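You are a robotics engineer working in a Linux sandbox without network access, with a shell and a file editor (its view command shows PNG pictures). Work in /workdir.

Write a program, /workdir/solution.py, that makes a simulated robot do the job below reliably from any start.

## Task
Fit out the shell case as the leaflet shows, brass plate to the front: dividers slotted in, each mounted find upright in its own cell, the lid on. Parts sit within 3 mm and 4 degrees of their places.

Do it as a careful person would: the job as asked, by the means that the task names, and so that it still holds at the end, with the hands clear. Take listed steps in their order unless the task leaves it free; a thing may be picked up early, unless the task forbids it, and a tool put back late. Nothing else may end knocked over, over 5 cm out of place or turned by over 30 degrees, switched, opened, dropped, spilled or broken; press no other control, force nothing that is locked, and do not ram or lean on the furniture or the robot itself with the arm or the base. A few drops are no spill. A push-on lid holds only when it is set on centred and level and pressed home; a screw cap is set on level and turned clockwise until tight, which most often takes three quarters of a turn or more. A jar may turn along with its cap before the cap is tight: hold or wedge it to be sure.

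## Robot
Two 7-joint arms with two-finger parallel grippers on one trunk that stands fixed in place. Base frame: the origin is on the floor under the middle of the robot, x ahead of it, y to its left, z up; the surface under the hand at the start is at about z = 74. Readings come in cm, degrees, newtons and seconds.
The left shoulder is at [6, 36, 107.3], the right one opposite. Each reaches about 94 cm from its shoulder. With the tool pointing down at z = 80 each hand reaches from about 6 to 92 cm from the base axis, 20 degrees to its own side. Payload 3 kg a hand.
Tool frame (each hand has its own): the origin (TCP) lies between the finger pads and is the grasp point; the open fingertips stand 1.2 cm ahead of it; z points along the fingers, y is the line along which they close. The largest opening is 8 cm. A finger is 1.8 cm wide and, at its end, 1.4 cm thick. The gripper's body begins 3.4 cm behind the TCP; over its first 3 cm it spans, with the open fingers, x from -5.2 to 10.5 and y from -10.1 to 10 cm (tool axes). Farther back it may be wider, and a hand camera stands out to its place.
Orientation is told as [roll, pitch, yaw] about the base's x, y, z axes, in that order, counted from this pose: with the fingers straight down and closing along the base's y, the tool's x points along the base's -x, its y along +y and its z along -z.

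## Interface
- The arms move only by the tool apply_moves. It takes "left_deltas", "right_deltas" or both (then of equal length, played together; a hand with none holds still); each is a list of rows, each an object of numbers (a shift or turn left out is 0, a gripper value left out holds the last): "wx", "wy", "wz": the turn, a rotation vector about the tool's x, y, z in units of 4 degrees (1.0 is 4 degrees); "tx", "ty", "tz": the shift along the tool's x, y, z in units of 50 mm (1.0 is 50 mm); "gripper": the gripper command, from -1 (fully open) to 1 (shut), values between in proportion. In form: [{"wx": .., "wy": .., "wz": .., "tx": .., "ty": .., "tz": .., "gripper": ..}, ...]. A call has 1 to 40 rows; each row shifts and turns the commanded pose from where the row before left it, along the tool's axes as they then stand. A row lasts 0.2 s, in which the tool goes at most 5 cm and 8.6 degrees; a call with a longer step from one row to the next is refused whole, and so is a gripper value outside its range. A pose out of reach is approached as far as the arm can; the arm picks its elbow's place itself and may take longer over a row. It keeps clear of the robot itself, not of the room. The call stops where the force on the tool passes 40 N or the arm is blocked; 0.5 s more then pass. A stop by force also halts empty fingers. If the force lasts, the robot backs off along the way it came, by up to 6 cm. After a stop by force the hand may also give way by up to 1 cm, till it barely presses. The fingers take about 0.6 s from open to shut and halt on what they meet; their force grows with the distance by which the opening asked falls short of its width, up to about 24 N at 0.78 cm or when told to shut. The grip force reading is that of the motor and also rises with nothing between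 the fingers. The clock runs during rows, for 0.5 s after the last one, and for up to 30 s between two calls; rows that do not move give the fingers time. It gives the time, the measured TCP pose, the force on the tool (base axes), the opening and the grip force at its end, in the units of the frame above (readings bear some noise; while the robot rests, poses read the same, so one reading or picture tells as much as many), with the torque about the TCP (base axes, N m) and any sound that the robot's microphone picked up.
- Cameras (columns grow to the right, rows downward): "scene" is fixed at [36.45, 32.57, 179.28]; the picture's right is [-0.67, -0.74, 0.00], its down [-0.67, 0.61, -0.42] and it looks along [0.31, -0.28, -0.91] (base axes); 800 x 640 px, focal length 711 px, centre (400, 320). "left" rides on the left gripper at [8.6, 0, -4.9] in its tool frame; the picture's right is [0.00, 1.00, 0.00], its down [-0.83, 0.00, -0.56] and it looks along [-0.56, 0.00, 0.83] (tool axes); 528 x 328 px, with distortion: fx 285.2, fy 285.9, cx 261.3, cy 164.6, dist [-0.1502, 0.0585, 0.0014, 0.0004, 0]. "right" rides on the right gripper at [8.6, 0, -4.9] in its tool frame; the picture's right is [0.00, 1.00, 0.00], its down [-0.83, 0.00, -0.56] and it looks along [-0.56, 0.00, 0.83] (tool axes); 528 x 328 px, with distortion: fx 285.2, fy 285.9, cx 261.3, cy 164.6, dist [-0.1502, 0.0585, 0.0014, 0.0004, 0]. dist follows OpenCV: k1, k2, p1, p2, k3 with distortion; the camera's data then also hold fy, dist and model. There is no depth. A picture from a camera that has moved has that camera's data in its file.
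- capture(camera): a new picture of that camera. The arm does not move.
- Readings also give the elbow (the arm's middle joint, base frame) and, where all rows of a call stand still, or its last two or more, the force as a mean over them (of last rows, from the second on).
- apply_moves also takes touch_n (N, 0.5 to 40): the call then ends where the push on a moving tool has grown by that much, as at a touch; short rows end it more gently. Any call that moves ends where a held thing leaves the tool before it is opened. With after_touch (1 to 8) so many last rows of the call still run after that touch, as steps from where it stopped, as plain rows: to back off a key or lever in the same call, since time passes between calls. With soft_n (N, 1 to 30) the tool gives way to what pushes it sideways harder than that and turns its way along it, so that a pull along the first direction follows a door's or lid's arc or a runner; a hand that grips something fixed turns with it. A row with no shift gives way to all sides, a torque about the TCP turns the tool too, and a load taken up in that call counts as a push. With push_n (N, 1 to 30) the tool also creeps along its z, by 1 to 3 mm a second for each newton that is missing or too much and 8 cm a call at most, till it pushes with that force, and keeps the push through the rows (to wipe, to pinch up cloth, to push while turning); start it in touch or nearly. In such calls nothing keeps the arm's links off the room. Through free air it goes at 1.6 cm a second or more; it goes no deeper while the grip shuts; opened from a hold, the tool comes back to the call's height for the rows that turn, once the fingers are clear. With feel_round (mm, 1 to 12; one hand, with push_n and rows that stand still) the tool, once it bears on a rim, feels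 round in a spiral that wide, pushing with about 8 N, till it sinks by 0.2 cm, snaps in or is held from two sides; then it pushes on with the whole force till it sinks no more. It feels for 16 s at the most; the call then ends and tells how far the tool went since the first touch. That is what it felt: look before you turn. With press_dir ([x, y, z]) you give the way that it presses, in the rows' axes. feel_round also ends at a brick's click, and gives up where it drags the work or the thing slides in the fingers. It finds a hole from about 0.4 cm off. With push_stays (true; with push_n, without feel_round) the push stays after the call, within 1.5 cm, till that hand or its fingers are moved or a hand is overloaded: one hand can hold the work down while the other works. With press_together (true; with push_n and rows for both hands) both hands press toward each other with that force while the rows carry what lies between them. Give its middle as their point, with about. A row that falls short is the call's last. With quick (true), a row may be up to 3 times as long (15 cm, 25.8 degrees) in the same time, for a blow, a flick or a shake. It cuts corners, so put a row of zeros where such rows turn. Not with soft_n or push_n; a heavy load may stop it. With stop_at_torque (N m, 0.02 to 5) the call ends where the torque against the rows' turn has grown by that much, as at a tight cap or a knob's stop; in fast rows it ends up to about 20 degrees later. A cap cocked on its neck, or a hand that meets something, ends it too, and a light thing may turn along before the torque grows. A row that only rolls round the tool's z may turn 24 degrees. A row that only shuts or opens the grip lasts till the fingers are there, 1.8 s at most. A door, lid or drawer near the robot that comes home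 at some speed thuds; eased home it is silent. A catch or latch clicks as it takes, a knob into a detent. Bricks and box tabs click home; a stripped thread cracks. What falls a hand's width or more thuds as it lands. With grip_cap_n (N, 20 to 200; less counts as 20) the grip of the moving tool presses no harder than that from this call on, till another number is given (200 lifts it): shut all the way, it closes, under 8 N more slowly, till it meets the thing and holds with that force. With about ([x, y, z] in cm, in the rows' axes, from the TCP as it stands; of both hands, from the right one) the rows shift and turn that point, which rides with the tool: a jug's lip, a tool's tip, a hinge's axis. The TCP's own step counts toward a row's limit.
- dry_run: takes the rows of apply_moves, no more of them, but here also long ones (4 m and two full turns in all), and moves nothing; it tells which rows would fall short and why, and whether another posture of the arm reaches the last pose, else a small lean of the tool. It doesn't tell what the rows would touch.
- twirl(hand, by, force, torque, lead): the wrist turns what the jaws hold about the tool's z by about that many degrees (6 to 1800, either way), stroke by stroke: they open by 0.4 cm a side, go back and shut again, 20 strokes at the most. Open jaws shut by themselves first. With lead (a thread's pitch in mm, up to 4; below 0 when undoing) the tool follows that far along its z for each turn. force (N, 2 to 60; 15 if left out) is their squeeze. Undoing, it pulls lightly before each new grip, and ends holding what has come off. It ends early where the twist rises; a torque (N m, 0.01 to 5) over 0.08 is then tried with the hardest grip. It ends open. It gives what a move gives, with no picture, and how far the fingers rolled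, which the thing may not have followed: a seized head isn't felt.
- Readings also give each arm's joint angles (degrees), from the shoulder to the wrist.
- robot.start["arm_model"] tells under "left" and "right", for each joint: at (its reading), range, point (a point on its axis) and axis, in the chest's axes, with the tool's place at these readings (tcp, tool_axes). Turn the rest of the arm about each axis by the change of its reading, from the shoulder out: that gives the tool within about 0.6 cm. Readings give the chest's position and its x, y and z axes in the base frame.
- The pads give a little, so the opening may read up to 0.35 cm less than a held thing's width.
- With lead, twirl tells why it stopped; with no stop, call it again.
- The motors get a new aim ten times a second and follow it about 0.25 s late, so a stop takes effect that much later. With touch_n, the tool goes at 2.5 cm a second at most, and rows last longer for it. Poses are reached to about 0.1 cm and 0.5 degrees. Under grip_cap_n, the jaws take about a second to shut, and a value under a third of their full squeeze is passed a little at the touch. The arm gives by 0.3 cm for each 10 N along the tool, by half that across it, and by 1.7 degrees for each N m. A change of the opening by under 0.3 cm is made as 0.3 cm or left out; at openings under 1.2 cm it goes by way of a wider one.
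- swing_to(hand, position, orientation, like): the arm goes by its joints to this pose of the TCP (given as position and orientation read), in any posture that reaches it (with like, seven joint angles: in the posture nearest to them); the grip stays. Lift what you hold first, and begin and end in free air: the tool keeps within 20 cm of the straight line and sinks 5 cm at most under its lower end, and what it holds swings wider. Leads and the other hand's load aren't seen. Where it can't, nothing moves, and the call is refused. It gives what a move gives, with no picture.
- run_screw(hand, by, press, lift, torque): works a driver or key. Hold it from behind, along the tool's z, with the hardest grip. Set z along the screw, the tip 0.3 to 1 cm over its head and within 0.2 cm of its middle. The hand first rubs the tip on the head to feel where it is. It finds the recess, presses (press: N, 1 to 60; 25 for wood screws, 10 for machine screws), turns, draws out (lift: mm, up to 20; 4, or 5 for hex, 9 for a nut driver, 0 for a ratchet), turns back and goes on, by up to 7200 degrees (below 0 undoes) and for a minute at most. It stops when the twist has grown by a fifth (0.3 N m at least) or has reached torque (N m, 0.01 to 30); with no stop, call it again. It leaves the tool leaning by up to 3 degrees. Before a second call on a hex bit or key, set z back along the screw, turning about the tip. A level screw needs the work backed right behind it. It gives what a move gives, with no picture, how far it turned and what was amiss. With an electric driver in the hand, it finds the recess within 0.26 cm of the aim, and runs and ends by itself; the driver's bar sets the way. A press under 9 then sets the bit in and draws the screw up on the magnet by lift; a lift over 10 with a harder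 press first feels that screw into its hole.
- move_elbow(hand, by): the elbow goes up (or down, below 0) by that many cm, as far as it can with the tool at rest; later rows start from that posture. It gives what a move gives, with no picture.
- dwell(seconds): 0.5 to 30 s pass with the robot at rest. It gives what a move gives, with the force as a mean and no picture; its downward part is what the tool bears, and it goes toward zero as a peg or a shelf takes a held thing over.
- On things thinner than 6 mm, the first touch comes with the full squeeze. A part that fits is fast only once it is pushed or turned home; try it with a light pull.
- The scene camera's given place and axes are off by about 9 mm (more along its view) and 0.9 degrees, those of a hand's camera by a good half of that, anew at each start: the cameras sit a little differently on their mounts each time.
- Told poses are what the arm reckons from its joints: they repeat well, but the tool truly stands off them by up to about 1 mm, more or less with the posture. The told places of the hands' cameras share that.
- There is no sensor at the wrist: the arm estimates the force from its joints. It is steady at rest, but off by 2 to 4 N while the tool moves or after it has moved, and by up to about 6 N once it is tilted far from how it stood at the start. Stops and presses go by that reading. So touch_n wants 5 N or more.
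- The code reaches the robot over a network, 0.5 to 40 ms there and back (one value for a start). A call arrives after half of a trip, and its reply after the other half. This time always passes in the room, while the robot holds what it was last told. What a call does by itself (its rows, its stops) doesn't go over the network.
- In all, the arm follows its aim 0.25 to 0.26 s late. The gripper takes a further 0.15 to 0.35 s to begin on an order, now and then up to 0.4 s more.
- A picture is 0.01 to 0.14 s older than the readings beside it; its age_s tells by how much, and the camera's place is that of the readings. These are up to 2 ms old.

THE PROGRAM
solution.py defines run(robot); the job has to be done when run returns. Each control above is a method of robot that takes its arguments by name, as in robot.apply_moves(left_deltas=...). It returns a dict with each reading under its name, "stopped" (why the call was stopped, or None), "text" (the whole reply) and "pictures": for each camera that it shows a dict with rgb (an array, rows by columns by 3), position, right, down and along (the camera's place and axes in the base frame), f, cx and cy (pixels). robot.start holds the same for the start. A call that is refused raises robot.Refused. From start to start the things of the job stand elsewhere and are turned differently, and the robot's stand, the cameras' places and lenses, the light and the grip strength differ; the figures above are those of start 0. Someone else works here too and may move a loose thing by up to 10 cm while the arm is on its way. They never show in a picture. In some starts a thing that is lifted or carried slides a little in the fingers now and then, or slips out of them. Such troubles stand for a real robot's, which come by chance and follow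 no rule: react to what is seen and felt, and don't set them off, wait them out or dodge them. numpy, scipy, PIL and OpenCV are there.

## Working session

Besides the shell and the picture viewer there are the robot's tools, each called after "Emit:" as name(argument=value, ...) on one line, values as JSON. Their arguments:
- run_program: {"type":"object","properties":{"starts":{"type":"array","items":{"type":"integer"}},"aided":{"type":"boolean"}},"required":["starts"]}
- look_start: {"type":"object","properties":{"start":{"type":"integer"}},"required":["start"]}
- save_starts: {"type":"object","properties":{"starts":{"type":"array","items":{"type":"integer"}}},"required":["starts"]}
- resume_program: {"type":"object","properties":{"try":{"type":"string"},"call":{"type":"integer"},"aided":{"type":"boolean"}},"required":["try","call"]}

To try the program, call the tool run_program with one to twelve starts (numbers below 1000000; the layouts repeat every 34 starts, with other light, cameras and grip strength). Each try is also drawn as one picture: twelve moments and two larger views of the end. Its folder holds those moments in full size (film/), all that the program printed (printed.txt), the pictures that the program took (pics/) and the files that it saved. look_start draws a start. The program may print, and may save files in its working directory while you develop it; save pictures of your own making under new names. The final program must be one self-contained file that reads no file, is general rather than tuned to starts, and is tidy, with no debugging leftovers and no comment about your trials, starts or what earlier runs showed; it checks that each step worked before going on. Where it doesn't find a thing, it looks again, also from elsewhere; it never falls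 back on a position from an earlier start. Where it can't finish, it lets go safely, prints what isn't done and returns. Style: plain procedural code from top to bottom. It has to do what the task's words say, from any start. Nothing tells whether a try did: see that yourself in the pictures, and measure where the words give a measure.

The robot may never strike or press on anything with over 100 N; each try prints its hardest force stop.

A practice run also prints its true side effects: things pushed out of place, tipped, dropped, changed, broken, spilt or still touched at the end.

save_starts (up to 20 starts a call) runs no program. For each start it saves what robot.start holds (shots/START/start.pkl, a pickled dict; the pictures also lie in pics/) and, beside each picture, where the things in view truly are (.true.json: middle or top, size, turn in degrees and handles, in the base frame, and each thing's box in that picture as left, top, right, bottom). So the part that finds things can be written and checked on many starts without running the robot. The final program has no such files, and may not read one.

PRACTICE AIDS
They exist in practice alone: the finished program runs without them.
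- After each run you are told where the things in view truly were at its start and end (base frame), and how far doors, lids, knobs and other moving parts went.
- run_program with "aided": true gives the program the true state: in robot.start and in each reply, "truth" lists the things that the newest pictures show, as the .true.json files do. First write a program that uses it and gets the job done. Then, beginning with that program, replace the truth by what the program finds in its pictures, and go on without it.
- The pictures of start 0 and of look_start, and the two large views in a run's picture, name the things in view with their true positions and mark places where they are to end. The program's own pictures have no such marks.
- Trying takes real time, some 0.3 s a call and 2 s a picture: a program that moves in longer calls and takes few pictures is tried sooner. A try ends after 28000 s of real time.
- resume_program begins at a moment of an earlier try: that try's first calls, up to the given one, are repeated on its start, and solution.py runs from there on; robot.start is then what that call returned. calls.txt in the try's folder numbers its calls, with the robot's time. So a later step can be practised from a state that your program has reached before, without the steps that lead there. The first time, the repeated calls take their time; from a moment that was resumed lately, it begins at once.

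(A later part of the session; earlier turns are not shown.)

```bash
cd /workdir; cat > sr.py <<'EOF'
import sys,glob,re
for d in sorted(glob.glob('runs/%s*'%sys.argv[1])):
    print('==',d); on=False; nwide=0
    for l in open(d+'/printed.txt'):
        l=l.rstrip()
        if l.startswith('DROP'): on=True; print(); print('D',l[5:],end=' ')
        elif l.startswith('place'): on=False
        elif l.startswith('LOST') or l.startswith('Trace') or l.startswith('Stopped'): print('\n   ',l[:110],end=' ')
        elif l.startswith('EVENT'): print('\n   ',l[:150],end=' ')
        elif not on: continue
        elif l.startswith('STRAY'):
            m=re.search(r' (\d+) lean 0 \[.*?\] (.*)',l); last=(m[1],m[2])
        elif l.startswith('   stray'):
            m=re.search(r' (\d\.\d\d|-\d\.\d\d) (.*)',l)
            if float(m[1])>0.9: print('\n    v%s T%s S %s %s'%(last[0],last[1].replace(' ',''),m[1],m[2]),end=' ')
            else: print('.',end='')
        elif l.startswith('   ways'): print('w'+l.split()[1],end=' ')
        elif l.startswith('   way '): m=re.search(r'way (\S+) .*\| y (\S+) t (\S+) (\S+)\] slant (\d+)',l); print('%s y%.0f t%.0f,%.0f s%s'%(m[1][0],float(m[2]),float(m[3]),float(m[4]),m[5]),end=' ')
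        elif re.match(r'\s+(gripped|missed|giver|taker|set down)',l): print(' '.join(l.split()[:2 if 'missed' in l or 'taker' in l else 1]),re.search(r'gap (\S+)',l)[1],end='; ')
    print()
EOF
python3 sr.py 061_start13[56]
```

```text
== runs/061_start135

D white sand dollar 80 [72.03 -9.04 83.4 ] 
    v62 T([62.8,-8.9,74.9],163) S 1.35 [62.86 -8.71 75.25] tilt 161 
    v66 T([62.8,-8.9,74.9],163) S 1.41 [62.85 -8.74 75.27] tilt 160 w17 r y90 t0,0 s164 gripped 3.7; 
    EVENT elbow left [29.31, 58.62, 103.61] [121.4, -94.2, -99.6, 128.8, 3.8, 19.3, -104.2] [58.14, 4.52, 96.84] giver 3.7; taker 0.04 3.66; set 3.66; 
    EVENT call 410 t=731 left [58.83 -2.95 88.73 | y -40.85 t -34.42 -24.27] gap 4.74  ['thud', 'heard: thud'] 
    v71 T([60.1,-0.3,77.2],56) S 1.11 [60.25 -0.07 77.06] tilt 46 
    v75 T([60.1,-0.3,77.2],56) S 1.07 [60.18 -0.04 77.04] tilt 55 w0 
    LOST white sand dollar the white sand dollar lies where the fingers cannot take it 
D purple scallop 0 [ 62.17 -10.29  81.4 ] 
    v81 T([65.3,-8.7,74.9],165) S 1.26 [65.38 -8.49 75.37] tilt 162 w8 r y90 t0,0 s162 gripped 3.96; giver 3.66; taker 0.07 3.7; 
    EVENT elbow right [27.29, -56.8, 120.69] [-60.2, 62.3, 79.7, 134.2, 94.3, 26.1, -81.1] [55.41, -7.64, 96.94] 
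    EVENT call 486 t=870 right [55.33 -17.81 97.01 | y -17.51 t 85.69 -27.20] gap 5.77 stopped in row 4 (right hand): the arm was blocked; the commanded p 
    EVENT elbow right [20.7, -59.09, 125.11] [-74.7, 52.6, 77.6, 140.1, 80.2, 38.5, -67.3] [55.36, -17.85, 96.99] set 3.7; 
    EVENT call 490 t=879 left [57.28 -7.50 92.82 | y -56.45 t -50.43 -32.35] gap 4.81  ['thud', 'heard: thud'] 
    v86 T([56.4,-23.5,76.1],147) S 1.75 [ 56.21 -23.74  76.37] tilt 145 w92 r y60 t0,0 s145 gripped 3.74; giver 3.74; taker 0.05 3.66; set 3.66; 
    EVENT call 535 t=960 left [57.32 -7.42 92.75 | y -56.34 t -50.21 -32.49] gap 4.77  ['thud', 'heard: thud'] ...........
    LOST purple scallop the purple scallop is nowhere to be seen 
    EVENT elbow right [26.0, -61.41, 111.51] [-65.5, 76.8, 68.2, 128.0, -163.8, 39.2, -87.1] [64.54, -22.02, 83.82] 
    EVENT call 642 t=1183 right [64.55 -21.94 83.80 | y -163.80 t 16.61 -56.72] gap 3.63 stopped in row 2 (right hand): the arm was blocked; the commanded 
D yellow cockle 70 [ 64.34 -21.7   83.15] 
    EVENT call 646 t=1188 right [64.54 -21.89 84.06 | y -163.85 t 16.49 -56.75] gap 3.92 stopped in row 2 (right hand): the arm was blocked; the commanded 
    v137 T([68.7,-20.4,75.9],0) S 1.42 [ 68.66 -20.37  75.37] tilt 4 
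D green sea glass 80 [ 57.77 -11.47  83.4 ] 
    EVENT call 674 t=1244 left [52.59 -6.93 84.27 | y -97.32 t 73.78 -9.58] gap 3.92  ['thud', 'heard: thud'] ...........
    LOST green sea glass the green sea glass is nowhere to be seen 
D orange starfish 0 [ 70.7  -10.13  81.4 ] 
    v190 T([71.7,-8.4,75.0],149) S 1.28 [71.64 -8.64 75.43] tilt 150 w10 r y90 t0,0 s150 gripped 3.77; giver 3.77; taker 0.04 3.66; set 3.66; 
    EVENT call 831 t=1566 left [58.32 -3.02 88.82 | y -40.70 t -34.12 -24.02] gap 4.77  ['thud', 'heard: thud'] 
    v195 T([61.3,-3.4,77.0],92) S 0.92 [61.02 -3.22 76.91] tilt 90 ...........
    LOST orange starfish the orange starfish is nowhere to be seen 
D beige whelk 0 [63.37 -8.43 81.4 ] 
    v245 T([63.0,-9.3,75.0],167) S 1.53 [63.02 -9.47 75.69] tilt 18 w55 r y90 t0,0 s18 gripped 3.66; 
    EVENT call 974 t=1893 right [63.25 -12.97 78.84 | y 0.09 t 0.10 -0.10] gap 3.26 stopped in row 18 (right hand): the held thing left the tool; the comm 
    EVENT slip 1 view 249 [ 63.25 -12.97  78.84] beige whelk [57.3, -12.5, 76.1] y-97 t0; yellow cockle [68.7, -20.4, 75.9] y-23 t0 
    v250 T([57.3,-12.5,76.1],0) S 1.73 [ 57.32 -12.49  75.31] tilt 7 
    v254 T([57.3,-12.5,76.1],0) S 1.72 [ 57.31 -12.5   75.34] tilt 6 
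D blue sea glass 0 [67.11 -9.59 81.4 ] 
    v265 T([67.1,-11.9,75.6],0) S 1.57 [ 67.11 -11.86  75.3 ] tilt 6 
    EVENT call 1105 t=2108 right [59.95 -1.64 80.15 | y 37.98 t 0.16 -1.02] gap 3.66 stopped in row 2 (right hand): the force on the tool passed its limit 
D pink scallop 0 [66.06 -8.04 81.4 ] 
    v279 T([65.9,-9.3,75.3],153) S 1.39 [65.99 -9.08 75.63] tilt 151 w0 
    LOST pink scallop the pink scallop lies where the fingers cannot take it gripped 3.66; set 3.66; 
    EVENT call 1189 t=2261 left [47.21 0.21 84.15 | y -53.54 t 59.40 43.80] gap 4.62  ['thud, thud', 'heard: thud, thud'] 
D brown cockle 80 [59.32 -9.53 83.4 ] .
    v291 T([41.7,1.8,1.1],0) S 0.96 [65.82 -8.81 76.41] tilt 11 ..........
    LOST brown cockle the brown cockle is nowhere to be seen 
== runs/061_start136

D white sand dollar 0 [71.6  -2.11 81.4 ] 
    v61 T([70.9,-8.3,76.1],144) S 1.69 [70.78 -8.12 76.41] tilt 140 
    v65 T([70.9,-8.3,76.1],144) S 1.57 [70.81 -8.13 76.41] tilt 140 w94 r y105 t0,0 s141 gripped 3.7; giver 3.7; taker 0.11 3.7; set 3.67; 
    v70 T([57.4,-8.1,75.7],0) S 1.19 [57.39 -8.1  75.47] tilt 6 
D purple scallop 0 [ 59.4  -11.49  81.4 ] 
    v79 T([59.8,-10.9,75.8],0) S 1.39 [ 59.7  -10.9   75.48] tilt 6 
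    EVENT call 512 t=904 right [55.83 -8.89 83.71 | y 28.53 t -30.71 56.38] gap 4.65  ['thud', 'heard: thud'] 
D yellow cockle 70 [60.69 -4.87 83.15] ...........
    LOST yellow cockle the yellow cockle is nowhere to be seen 
D green sea glass 0 [59.73 -6.45 81.4 ] 
    v134 T([59.6,-6.6,75.6],0) S 1.36 [59.57 -6.59 75.38] tilt 8 
D orange starfish 0 [70.87 -6.38 81.4 ] 
    v143 T([70.6,-5.9,75.8],0) S 1.41 [70.63 -5.94 75.39] tilt 7 w28 r y60 t0,0 s4 gripped 3.67; set 3.67; 
    v147 T([70.4,-7.9,75.8],0) S 1.56 [70.4  -7.93 75.4 ] tilt 6 
D beige whelk 0 [62.01 -3.07 81.4 ] 
    v156 T([60.7,-4.6,74.9],145) S 1.52 [60.44 -4.33 75.45] tilt 40 w16 r y90 t0,0 s32 gripped 3.86; set 3.86; 
    v160 T([60.1,-8.2,75.6],150) S 1.52 [60.11 -7.86 76.17] tilt 33 w258 r y75 t0,0 s33 gripped 3.67; set 3.67; 
    v164 T([59.8,-8.2,75.6],150) S 1.39 [60.14 -8.23 76.25] tilt 35 w230 r y0 t0,0 s35 gripped 3.67; set 3.67; 
    v168 T([59.8,-8.1,75.6],150) S 1.43 [60.15 -8.09 76.21] tilt 34 w239 r y180 t0,0 s34 gripped 3.67; set 3.67; 
    v172 T([60.5,-8.1,75.6],150) S 1.74 [60.1  -8.13 76.16] tilt 34 w262 l y-15 t-5,-17 s16 gripped 3.7; set 3.7; 
    v176 T([60.0,-7.9,75.6],150) S 1.79 [59.65 -8.   76.13] tilt 40 w208 l y15 t0,0 s40 gripped 3.67; set 3.67; 
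    v180 T([60.1,-8.0,75.6],150) S 1.77 [59.69 -8.05 76.17] tilt 40 w207 r y-15 t0,0 s39 gripped 3.7; set 3.7; 
    v184 T([59.9,-8.2,75.6],150) S 1.77 [59.52 -8.32 76.16] tilt 42 w166 l y-165 t9,-34 s7 gripped 3.67; set 3.67; 
    LOST beige whelk the beige whelk lies where the fingers cannot take it 
D brown cockle 0 [59.5  -4.42 81.4 ] 
    v191 T([53.2,-3.3,74.9],160) S 1.59 [53.22 -3.56 75.3 ] tilt 154 
    v195 T([53.2,-3.3,74.9],160) S 1.56 [53.24 -3.56 75.28] tilt 155 w52 r y90 t18,-0 s176 gripped 3.7; giver 3.7; taker 0.08 3.67; set 3.64; 
    v200 T([53.5,-8.2,75.9],0) S 1.00 [61.19 -8.05 76.68] tilt 5 
    v204 T([53.5,-8.2,75.9],0) S 1.01 [61.07 -7.99 76.9 ] tilt 32 w460 r y-2 t-12,-18 s10 gripped 3.67; set 3.67; 
    v208 T([53.5,-8.2,75.9],0) S 0.92 [67.32 -7.93 77.1 ] tilt 42 
    v212 T([53.5,-8.2,75.9],0) S 1.04 [67.52 -7.75 76.66] tilt 11 
    v216 T([53.5,-8.2,75.9],0) S 0.95 [67.39 -7.87 76.79] tilt 36 
    v220 T([53.5,-8.2,75.9],0) S 0.91 [68.16 -7.79 74.19] tilt 49 
    v224 T([53.5,-8.2,75.9],0) S 0.98 [67.47 -7.9  76.7 ] tilt 31 ........
    LOST brown cockle the brown cockle is nowhere to be seen 
D blue sea glass 0 [64.72 -3.79 81.4 ] 
    v262 T([64.8,-4.8,75.4],21) S 1.25 [64.8  -4.89 75.13] tilt 24 w0 
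    LOST blue sea glass the blue sea glass lies where the fingers cannot take it gripped 3.98; set 3.98; 
D pink scallop 0 [65.05 -3.6  81.4 ] 
    v270 T([68.0,-2.8,75.7],113) S 1.21 [68.01 -3.22 75.8 ] tilt 110 w0 
    LOST pink scallop the pink scallop lies where the fingers cannot take it 
```

```bash
cd /workdir && ls && wc -l src/*.py
```

```text
__pycache__
cam.py
cellrows.pkl
cellstat.py
cellstat2.py
chk.py
clean.py
data.py
dragstat.py
dstat.py
dstat2.py
dv.py
e1.py
e10.py
e11.py
e12.py
e13.py
e14.py
e15.py
e16.py
e17.py
e18.py
e19.py
e2.py
e20.py
e21.py
e22.py
e23.py
e24.py
e25.py
e26.py
e27.py
e28.py
e29.py
e3.py
e30.py
e31.py
e32.py
e4.py
e5.py
e6.py
e7.py
e8.py
e9.py
ed.py
fallen_cases.pkl
firststat.py
fit0.py
full.py
heldviews.pkl
lf.py
lg.sh
lib0.py
lidviews.pkl
m0_left.npy
m0_right.npy
mk.sh
mkstate.py
mont.py
old_case_part.txt
p.py
p1.py
p54.py
p54b.py
p54c.py
p54d.py
p55.py
p57.py
p57b.py
p57c.py
p60.py
p61.py
p62.py
p63.py
pc.py
pics
pv.py
rel.py
roomstat.py
rs.py
runs
sd.py
shots
slidestat.py
sm.py
sol_v1.py
solution.py
sr.py
src
src_bak_042
src_bak_044
src_bak_048
src_bak_053
src_bak_056
src_bak_058
src_bak_059
start0
state.py
t1.py
t10.py
t11.py
t12.py
t13.py
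t14.py
t15.py
t16.py
t17.py
t18.py
t19.py
t2.py
t20.py
t21.py
t22.py
t23.py
t24.py
t25.py
t26.py
t27.py
t28.py
t3.py
t30.py
t31.py
t32.py
t33.py
t34.py
t35.py
t36.py
t37.py
t38.py
t4.py
t40.py
t41.py
t42.py
t43.py
t44.py
t45.py
t46.py
t47.py
t48.py
t49.py
t5.py
t50.py
t51.py
t52.py
t53.py
t54.py
t55.py
t56.py
t6.py
t60.py
t61.py
t62.py
t63.py
t64.py
t7.py
t8.py
t9.py
t_sd.py
t_sd2.py
t_w.py
t_w2.py
tr.py
v
   109 src/a_head.py
    85 src/b_geom.py
   168 src/c_motion.py
   180 src/d_vision.py
    92 src/dbg.py
   220 src/e_parts.py
   273 src/f_survey.py
   315 src/g_looks.py
   351 src/h_dividers.py
   473 src/i_finds.py
   114 src/j_lid.py
    90 src/k_main.py
  2470 total
```

```bash
cd /workdir && cat src/a_head.py src/b_geom.py src/c_motion.py
```

```text
"""Fits out the shell case: long dividers, short dividers, nine mounted finds, lid.

Lengths are in cm and angles in degrees. A pose is a 4 x 4 matrix in the base frame. A part's
origin is the middle of its underside; the case's x axis points away from its brass plate.
"""
from contextlib import suppress
from itertools import product

import cv2
import numpy as np
from scipy import ndimage
from scipy.optimize import least_squares, linprog
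from scipy.spatial.transform import Rotation

# The robot.
SHOULDER = {"left": np.array([6.0, 36.0, 107.3]), "right": np.array([6.0, -36.0, 107.3])}
SIDE = {"left": 1, "right": -1}
OTHER = {"left": "right", "right": "left"}
ARM_LENGTH = 71.9
WRIST_BACK, WRIST_ASIDE = 20.7, 8.8
WRIST_MIDDLE, WRIST_SWING = 45.0, 147.0
ELBOW_OUT = 51.0
FINGERTIP, FINGER_HALF, FINGER_THICK = 1.2, 0.88, 1.57
PAD_THICK, PAD_END = 0.965, 0.98
MAX_GAP = 8.0
CAMERA_PLACE = np.array([8.6, 0.0, -4.96])
CAMERA_AXIS = np.array([-0.562, 0.0, 0.827])
TOOL_DOWN = np.diag([-1.0, 1.0, -1.0])
UP = np.array([0.0, 0.0, 1.0])
TOUCH, JAM = 6.0, 12.0

# The parts.
TABLE = 74.0
CLEAR = TABLE + 10
BOARD_HALF, BOARD_THICK = (17.0, 13.0), 0.8
HOLDERS_AHEAD, HOLDERS_ASIDE, HOLDER_HALF = (9.8, 14.6), 6.5, (0.9, 1.55, 0.7)
CASE_HALF, CASE_INSIDE, CASE_HEIGHT, CASE_FLOOR = (10.3, 11.5), (9.1, 10.3), 4.6, 1.2
CASE_DEPTH = CASE_HEIGHT - CASE_FLOOR
CELL_PITCH, CELL_HALF = (6.2, 7.0), (2.9, 3.3)
LABEL_AHEAD, LABEL_HALF = 2.3, (0.44, 2.9)
DIVIDER_LENGTH = {"long": 21.3, "short": 18.9}
DIVIDER_THICK, DIVIDER_HEIGHT = 0.4, 2.6
NOTCHES = {"long": (3.5, 2.0), "short": (3.1, 0.6)}
MOUNT_RADIUS, MOUNT_HEIGHT, SHELL_TOP = 1.9, 1.2, 2.4
LID_LIP, LID_TOP, LID_FRAME, KNOB_TOP = 0.6, 1.4, 1.95, 3.4
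WOOD, FELT, BRASS, CELL_LIGHT = (0.397, 0.345, 0.258), (0.379, 0.35, 0.272), (0.47, 0.37, 0.16), 130.0

# The leaflet's plan: where the dividers stand, and the finds from the far left to the near right.
SLOTS = [("long", (3.1, 0.0), 0.0), ("long", (-3.1, 0.0), 0.0), ("short", (0.0, 3.5), 90.0), ("short", (0.0, -3.5), 90.0)]
FINDS = ["pink scallop", "green sea glass", "white sand dollar",
         "brown cockle", "orange starfish", "purple scallop",
         "blue sea glass", "beige whelk", "yellow cockle"]

# Per find: the shell's red, green and blue share and brightness; the dark share near it and farther out.
FIND_LOOKS = {"pink scallop": (0.447, 0.288, 0.265, 1.14, 0.07, 0),
              "green sea glass": (0.257, 0.444, 0.299, 0.77, 0.50, 0),
              "white sand dollar": (0.347, 0.341, 0.313, 1.30, 0.13, 0),
              "brown cockle": (0.463, 0.323, 0.214, 0.70, 0.29, 0),
              "orange starfish": (0.499, 0.330, 0.171, 1.25, 0.25, 0),
              "purple scallop": (0.357, 0.268, 0.374, 0.72, 0.11, 0),
              "blue sea glass": (0.208, 0.331, 0.461, 0.90, 0.55, 0),
              "beige whelk": (0.399, 0.338, 0.261, 1.03, 0.58, 0),
              "yellow cockle": (0.452, 0.387, 0.161, 1.07, 0.25, 0)}
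LOOKS_SPREAD, LOOKS_MOST = (0.018, 0.01, 0.018, 0.18, 0.12, 0.12), (99, 99, 99, 6, 5, 5)

# The shells, turned as in the leaflet: their rims (half or a fifth of a regular one), where ribs meet.
SHELL_RIM = {
    "green sea glass": ((0.06, -1.63), (0.9, -1.0), (1.25, -0.31), (1.12, 0.08), (-0.02, 1.31), (-0.45, 1.5),
                        (-0.89, 1.06), (-0.99, 0.4), (-0.75, -0.75), (-0.49, -1.43), (-0.26, -1.66)),
    "blue sea glass": ((0.25, -1.4), (0.72, -0.96), (1.09, 0.06), (1.11, 0.47), (0.68, 1.24), (-0.03, 1.66),
                       (-0.82, 0.99), (-1.05, 0.3), (-0.67, -0.56), (0.0, -1.29)),
    "beige whelk": ((0, -1.78), (0.65, -1.22), (0.72, -0.72), (0.1, 1.3), (-0.1, 1.3), (-0.72, -0.72), (-0.65, -1.22)),
    "cockle": ((1.44, 0), (1.33, 0.93), (0.84, 1.48), (0.34, 1.65), (0.11, 1.61), (-0.21, 1.63), (-0.43, 1.49),
               (-0.7, 1.44), (-0.84, 1.24), (-1.12, 1.08), (-1.2, 0.81), (-1.41, 0.57), (-1.39, 0.3), (-1.49, 0)),
    "scallop": ((1.7, 0), (1.68, 0.65), (1.25, 0.8), (0.9, 1.57), (0.5, 1.93), (0, 2.05), (-0.69, 1.88),
                (-1.41, 1.18), (-1.62, 0.5), (-1.66, 0)),
    "orange starfish": ((1.75, -0.2), (1.75, 0.2), (0.93, 0.68)),
    "white sand dollar": ((1.67, 0), (1.59, 0.52), (1.35, 0.98), (0.98, 1.35))}
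RIM_HEIGHT = 1.4
HINGE = {"scallop": 1.55, "cockle": 1.5}
FIVEFOLD = ("orange starfish", "white sand dollar")
PALE = ("beige whelk", "white sand dollar")
PETAL_ANGLE = 54.0

# How the work is done: the case's place, the TCP's height on a part, the fingertips' in a cell.
CASE_WORKS_AT, MOST_PULL, MAY_STAY = 65.0, 9.0, 4.0
SLIDE_STEP = 0.4
DIVIDER_GRIPS, DIVIDER_GAP, DIVIDER_CARRY = (2.2, 2.8), 1.8, TABLE + 8.6
ENDS_AHEAD = {"long": (7.0, 4.0), "short": (7.6, 4.0)}
LYING_GAP, HANDOVER = 3.6, (58.0, 0.0, 97.0)
KNOB_GRIP, KNOB_LEAN, LID_CARRY = 3.05, 22.0, TABLE + 10.2
FIND_GRIPS, FIND_GAP, FIND_CARRY = (1.45, 2.0), 4.8, TABLE + 7.4
FIND_SQUEEZE, FIND_WIDTHS, DIVIDER_WIDTHS = 3.3, (3.5, 4.3), (0.2, 0.6)
CELL_YAWS, SCALLOP_TWIST = (38, -38, 142, -142), 1.7
TIPS_IN_MIDDLE, TIPS_AT_WALL = 0.9, 1.6
FIND_OFF, FIND_OFF_LATER = (0.18, 2.6), (0.06, 0.6)

# What the program knows at the moment; run() fills it.
world = {}


class Trouble(Exception):
    """A step cannot be finished."""


class Slipped(Exception):
    """The carried part has left the fingers; tells the tool's pose at that moment."""


# ---------------------------------------------------------------- geometry

def turned(vector):
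    return Rotation.from_rotvec(vector, degrees=True).as_matrix()


def turn_vector(matrix):
    return Rotation.from_matrix(matrix[:3, :3]).as_rotvec(degrees=True)


def pose_of(position=(0, 0, 0), turn=np.eye(3)):
    pose = np.eye(4)
    pose[:3, :3], pose[:3, 3] = turn, position
    return pose


def flat_pose(position, yaw=0.0):
    return pose_of(position, turned(UP * yaw))


def shifted(pose, shift):
    return pose_of(shift) @ pose


def at_height(pose, z):
    return shifted(pose, UP * (z - pose[2, 3]))


def nudged(pose, change):
    """The pose turned by change[:3] and shifted by change[3:] in its own axes."""
    return pose @ pose_of(change[3:], turned(change[:3]))


def inverse(pose):
    return np.linalg.inv(pose)


def carried(pose, points):
    return np.asarray(points, float) @ pose[:3, :3].T + pose[:3, 3]


def unit(vectors):
    return vectors / np.maximum(np.linalg.norm(vectors, axis=-1, keepdims=True), 1e-9)


def wrapped(angle, period=360.0):
    return (angle + period / 2) % period - period / 2


def heading(vector):
    return np.degrees(np.arctan2(vector[1], vector[0]))


def tilt_and_yaw(turn):
    """Splits a turn into a yaw followed by a tilt about a level axis."""
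    axis = turn[:3, 2]
    tilt = unit(np.cross(UP, axis)) * np.degrees(np.arccos(np.clip(axis[2], -1, 1)))
    return tilt, heading(turned(-tilt) @ turn[:3, 0])


def tilt_of(pose):
    return np.degrees(np.arccos(np.clip(pose[2, 2], -1, 1)))


def yaw_of(pose):
    return tilt_and_yaw(pose)[1]


def apart(first, second):
    """Distance and angle between two poses."""
    step = inverse(first) @ second
    return np.linalg.norm(step[:3, 3]), np.linalg.norm(turn_vector(step))


def beyond_edge(pose, half, points):
    """How far points lie outside a rectangle, as seen from above; negative inside."""
    over = np.abs(carried(inverse(pose), points)[..., :2]) - half
    return np.linalg.norm(np.maximum(over, 0), axis=-1) + np.minimum(over.max(-1), 0)


def tool_pose(position, yaw=0.0, lean=0.0):
    """Fingers down; a positive lean about their closing line lifts the camera's side."""
    return pose_of(position, turned(UP * yaw) @ turned([0, lean, 0]) @ TOOL_DOWN)


# ---------------------------------------------------------------- moving the arms

def reading(hand, name):
    return world["reply"][f"{hand}_{name}"]


def tool_now(hand):
    turn = Rotation.from_euler("xyz", reading(hand, "orientation"), degrees=True).as_matrix()
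    return world["skew"][hand] @ pose_of(reading(hand, "position"), turn @ TOOL_DOWN) @ world["offset"][hand]


def bearing(hand, position):
    return heading(np.asarray(position) - SHOULDER[hand])


def tool_angles(hand, pose):
    """Tilt and yaw of the tool, the yaw counted the way that the wrist can turn."""
    tilt, yaw = tilt_and_yaw(pose[:3, :3] @ TOOL_DOWN)
    middle = bearing(hand, pose[:3, 3]) - SIDE[hand] * WRIST_MIDDLE
    return tilt, middle + wrapped(yaw - middle)


def spare_reach(hand, pose):
    """How much arm is left at this pose; negative where the arm or the wrist falls short."""
    middle = bearing(hand, pose[:3, 3]) - SIDE[hand] * WRIST_MIDDLE
    if abs(tool_angles(hand, pose)[1] - middle) > WRIST_SWING:
        return -99.0
    axis = pose[:3, 2]
    flange = pose[:3, 3] - WRIST_BACK * axis - SHOULDER[hand]
    along = flange @ axis
    across = np.linalg.norm(flange - along * axis) - WRIST_ASIDE
    return ARM_LENGTH - np.hypot(along, across)


def way_between(hand, start, end, step, turn):
    """Evenly spaced poses from start (left out) to end; a lean turns along with the tool."""
    (tilt0, yaw0), (tilt1, yaw1) = tool_angles(hand, start), tool_angles(hand, end)
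    lean0, lean1 = tilt0 @ turned(UP * yaw0), tilt1 @ turned(UP * yaw1)
    shift = end[:3, 3] - start[:3, 3]
    angle = np.hypot(np.linalg.norm(lean1 - lean0), yaw1 - yaw0)
    count = int(np.ceil(max(np.linalg.norm(shift) / step, angle / turn, 1)))
    return [pose_of(start[:3, 3] + part * shift,
                    turned(UP * (yaw0 + part * (yaw1 - yaw0))) @ turned(lean0 + part * (lean1 - lean0)) @ TOOL_DOWN)
            for part in np.arange(1, count + 1) / count]


def send(hand, rows, **options):
    world["reply"] = world["robot"].apply_moves(**{f"{hand}_deltas": rows}, **options)
    return world["reply"]["stopped"]


def move(hand, *goals, step=4.0, turn=7.0, rest=1, **options):
    """Takes the tool through the goals in straight lines; tells whether it got to the last."""
    way = [world["aim"][hand]]
    for goal in goals:
        way += way_between(hand, way[-1], goal, step, turn)
    way += [way[-1]] * rest
    for first in range(0, len(way) - 1, 40):
        part = way[first:first + 41]
        steps = [world["offset"][hand] @ inverse(a) @ b @ inverse(world["offset"][hand]) for a, b in zip(part, part[1:])]
        rows = [dict(zip(("wx", "wy", "wz", "tx", "ty", "tz"),
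                         np.r_[turn_vector(s) / 4, s[:3, 3] / 5].round(6).tolist())) for s in steps]
        stopped = send(hand, rows, **options)
        distance, angle = apart(part[-1], tool_now(hand))
        short = bool(stopped) or distance > 1.0 or angle > 3
        world["aim"][hand] = tool_now(hand) if short else part[-1]
        if world["holding"] == hand and reading(hand, "finger_gap") < world["empty gap"] + 0.15:
            world["holding"] = None
            dbg_slip(hand)
            raise Slipped(tool_now(hand))
        if short:
            return False
    return True


def settle(hand, goal, within=0.05, tries=4):
    """Corrects what the joints leave over at a goal."""
    for _ in range(tries):
        now = tool_now(hand)
        distance, angle = apart(now, goal)
        if distance < within and angle < 6 * within:
            return
        error = inverse(now) @ goal
        move(hand, nudged(world["aim"][hand], 0.6 * np.r_[turn_vector(error), error[:3, 3]]))


def set_gap(hand, gap, **options):
    send(hand, [{"gripper": float(1 - 2 * gap / MAX_GAP)}] * 3, **options)
    if world["holding"] == hand:
        world["holding"] = None
    return reading(hand, "finger_gap")


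def grasp(hand, gap=0.0, **options):
    """Closes the fingers toward a gap, on a part that is wider; gives the gap that they halt at."""
    width = set_gap(hand, gap, **options)
    world["holding"], world["empty gap"] = hand, gap
    if tool_now(hand)[2, 3] < CLEAR:
        world["gripped at"] = tool_now(hand)
    return width


def creep(hand, goal, step=0.3, turn=0.5):
    """Goes on in short steps, each making up for the last one's error; False at a touch."""
    planned = tool_now(hand)
    for target in way_between(hand, planned, goal, step, turn):
        error = inverse(tool_now(hand)) @ planned
        if error[2, 3] > 0.25:
            return False
        aim = nudged(world["aim"][hand] @ inverse(planned) @ target, 0.8 * np.r_[turn_vector(error), error[:3, 3]])
        if not move(hand, aim, touch_n=TOUCH):
            return False
        planned = target
    return True


def rise(hand, height, step=1.0):
    """Straight up to a height, if the hand is below it."""
    aim = world["aim"][hand]
    return aim[2, 3] >= height or move(hand, at_height(aim, height), step=step)


def park(hand):
    """Takes a hand out of the way, and its arm back to the posture that it began with."""
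    robot, place = world["robot"], (42.0, SIDE[hand] * 40.0, 100.0)
    if apart(world["aim"][hand], tool_pose(place))[0] > 2:
        rise(hand, CLEAR + 10, step=3)
        try:
            world["reply"] = robot.swing_to(hand=hand, position=list(place), orientation=[0, 0, 0],
                                            like=robot.start[f"{hand}_joint angles"])
            world["aim"][hand] = tool_now(hand)
            if world["reply"]["stopped"]: print("EVENT swing", hand, world["reply"]["stopped"])
        except robot.Refused as refusal:
            print("EVENT refused", hand, ps(tool_now(hand)), refusal)
            move(hand, tool_pose(place))


def within_reach(hand, pose, spare):
    """The pose, drawn toward the shoulder till so much of the arm is left."""
    back = unit((SHOULDER[hand] - pose[:3, 3]) * (1, 1, 0))
    for _ in range(60):
        if not -99 < spare_reach(hand, pose) < spare:
            break
        pose = shifted(pose, 0.7 * back)
    return pose


def travel(hand, goal, height=CLEAR, step=4.0):
    """Up, over and down to a goal, with the other hand out of the way."""
    park(OTHER[hand])
    if world["holding"] != hand and SIDE[hand] * reading(hand, "elbow")[1] > ELBOW_OUT:
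        park(hand)
    up, over = (at_height(pose, max(height, pose[2, 3])) for pose in (world["aim"][hand], goal))
    between = [within_reach(hand, pose, 0.4) for pose in way_between(hand, up, over, 0.98 * step, 6.8)[:-1]]
    return move(hand, up, *between, over, goal, step=step, rest=3)


def put_back(hand):
    """Sets what a hand holds down where it was gripped."""
    travel(hand, at_height(world["gripped at"], CLEAR), step=2)
    move(hand, shifted(world["gripped at"], -0.3 * UP), step=0.3, touch_n=TOUCH)
    set_gap(hand, reading(hand, "finger_gap") + 0.8)
    rise(hand, CLEAR)


def nearer_hand(point):
    return "left" if point[1] > 0 else "right"
```

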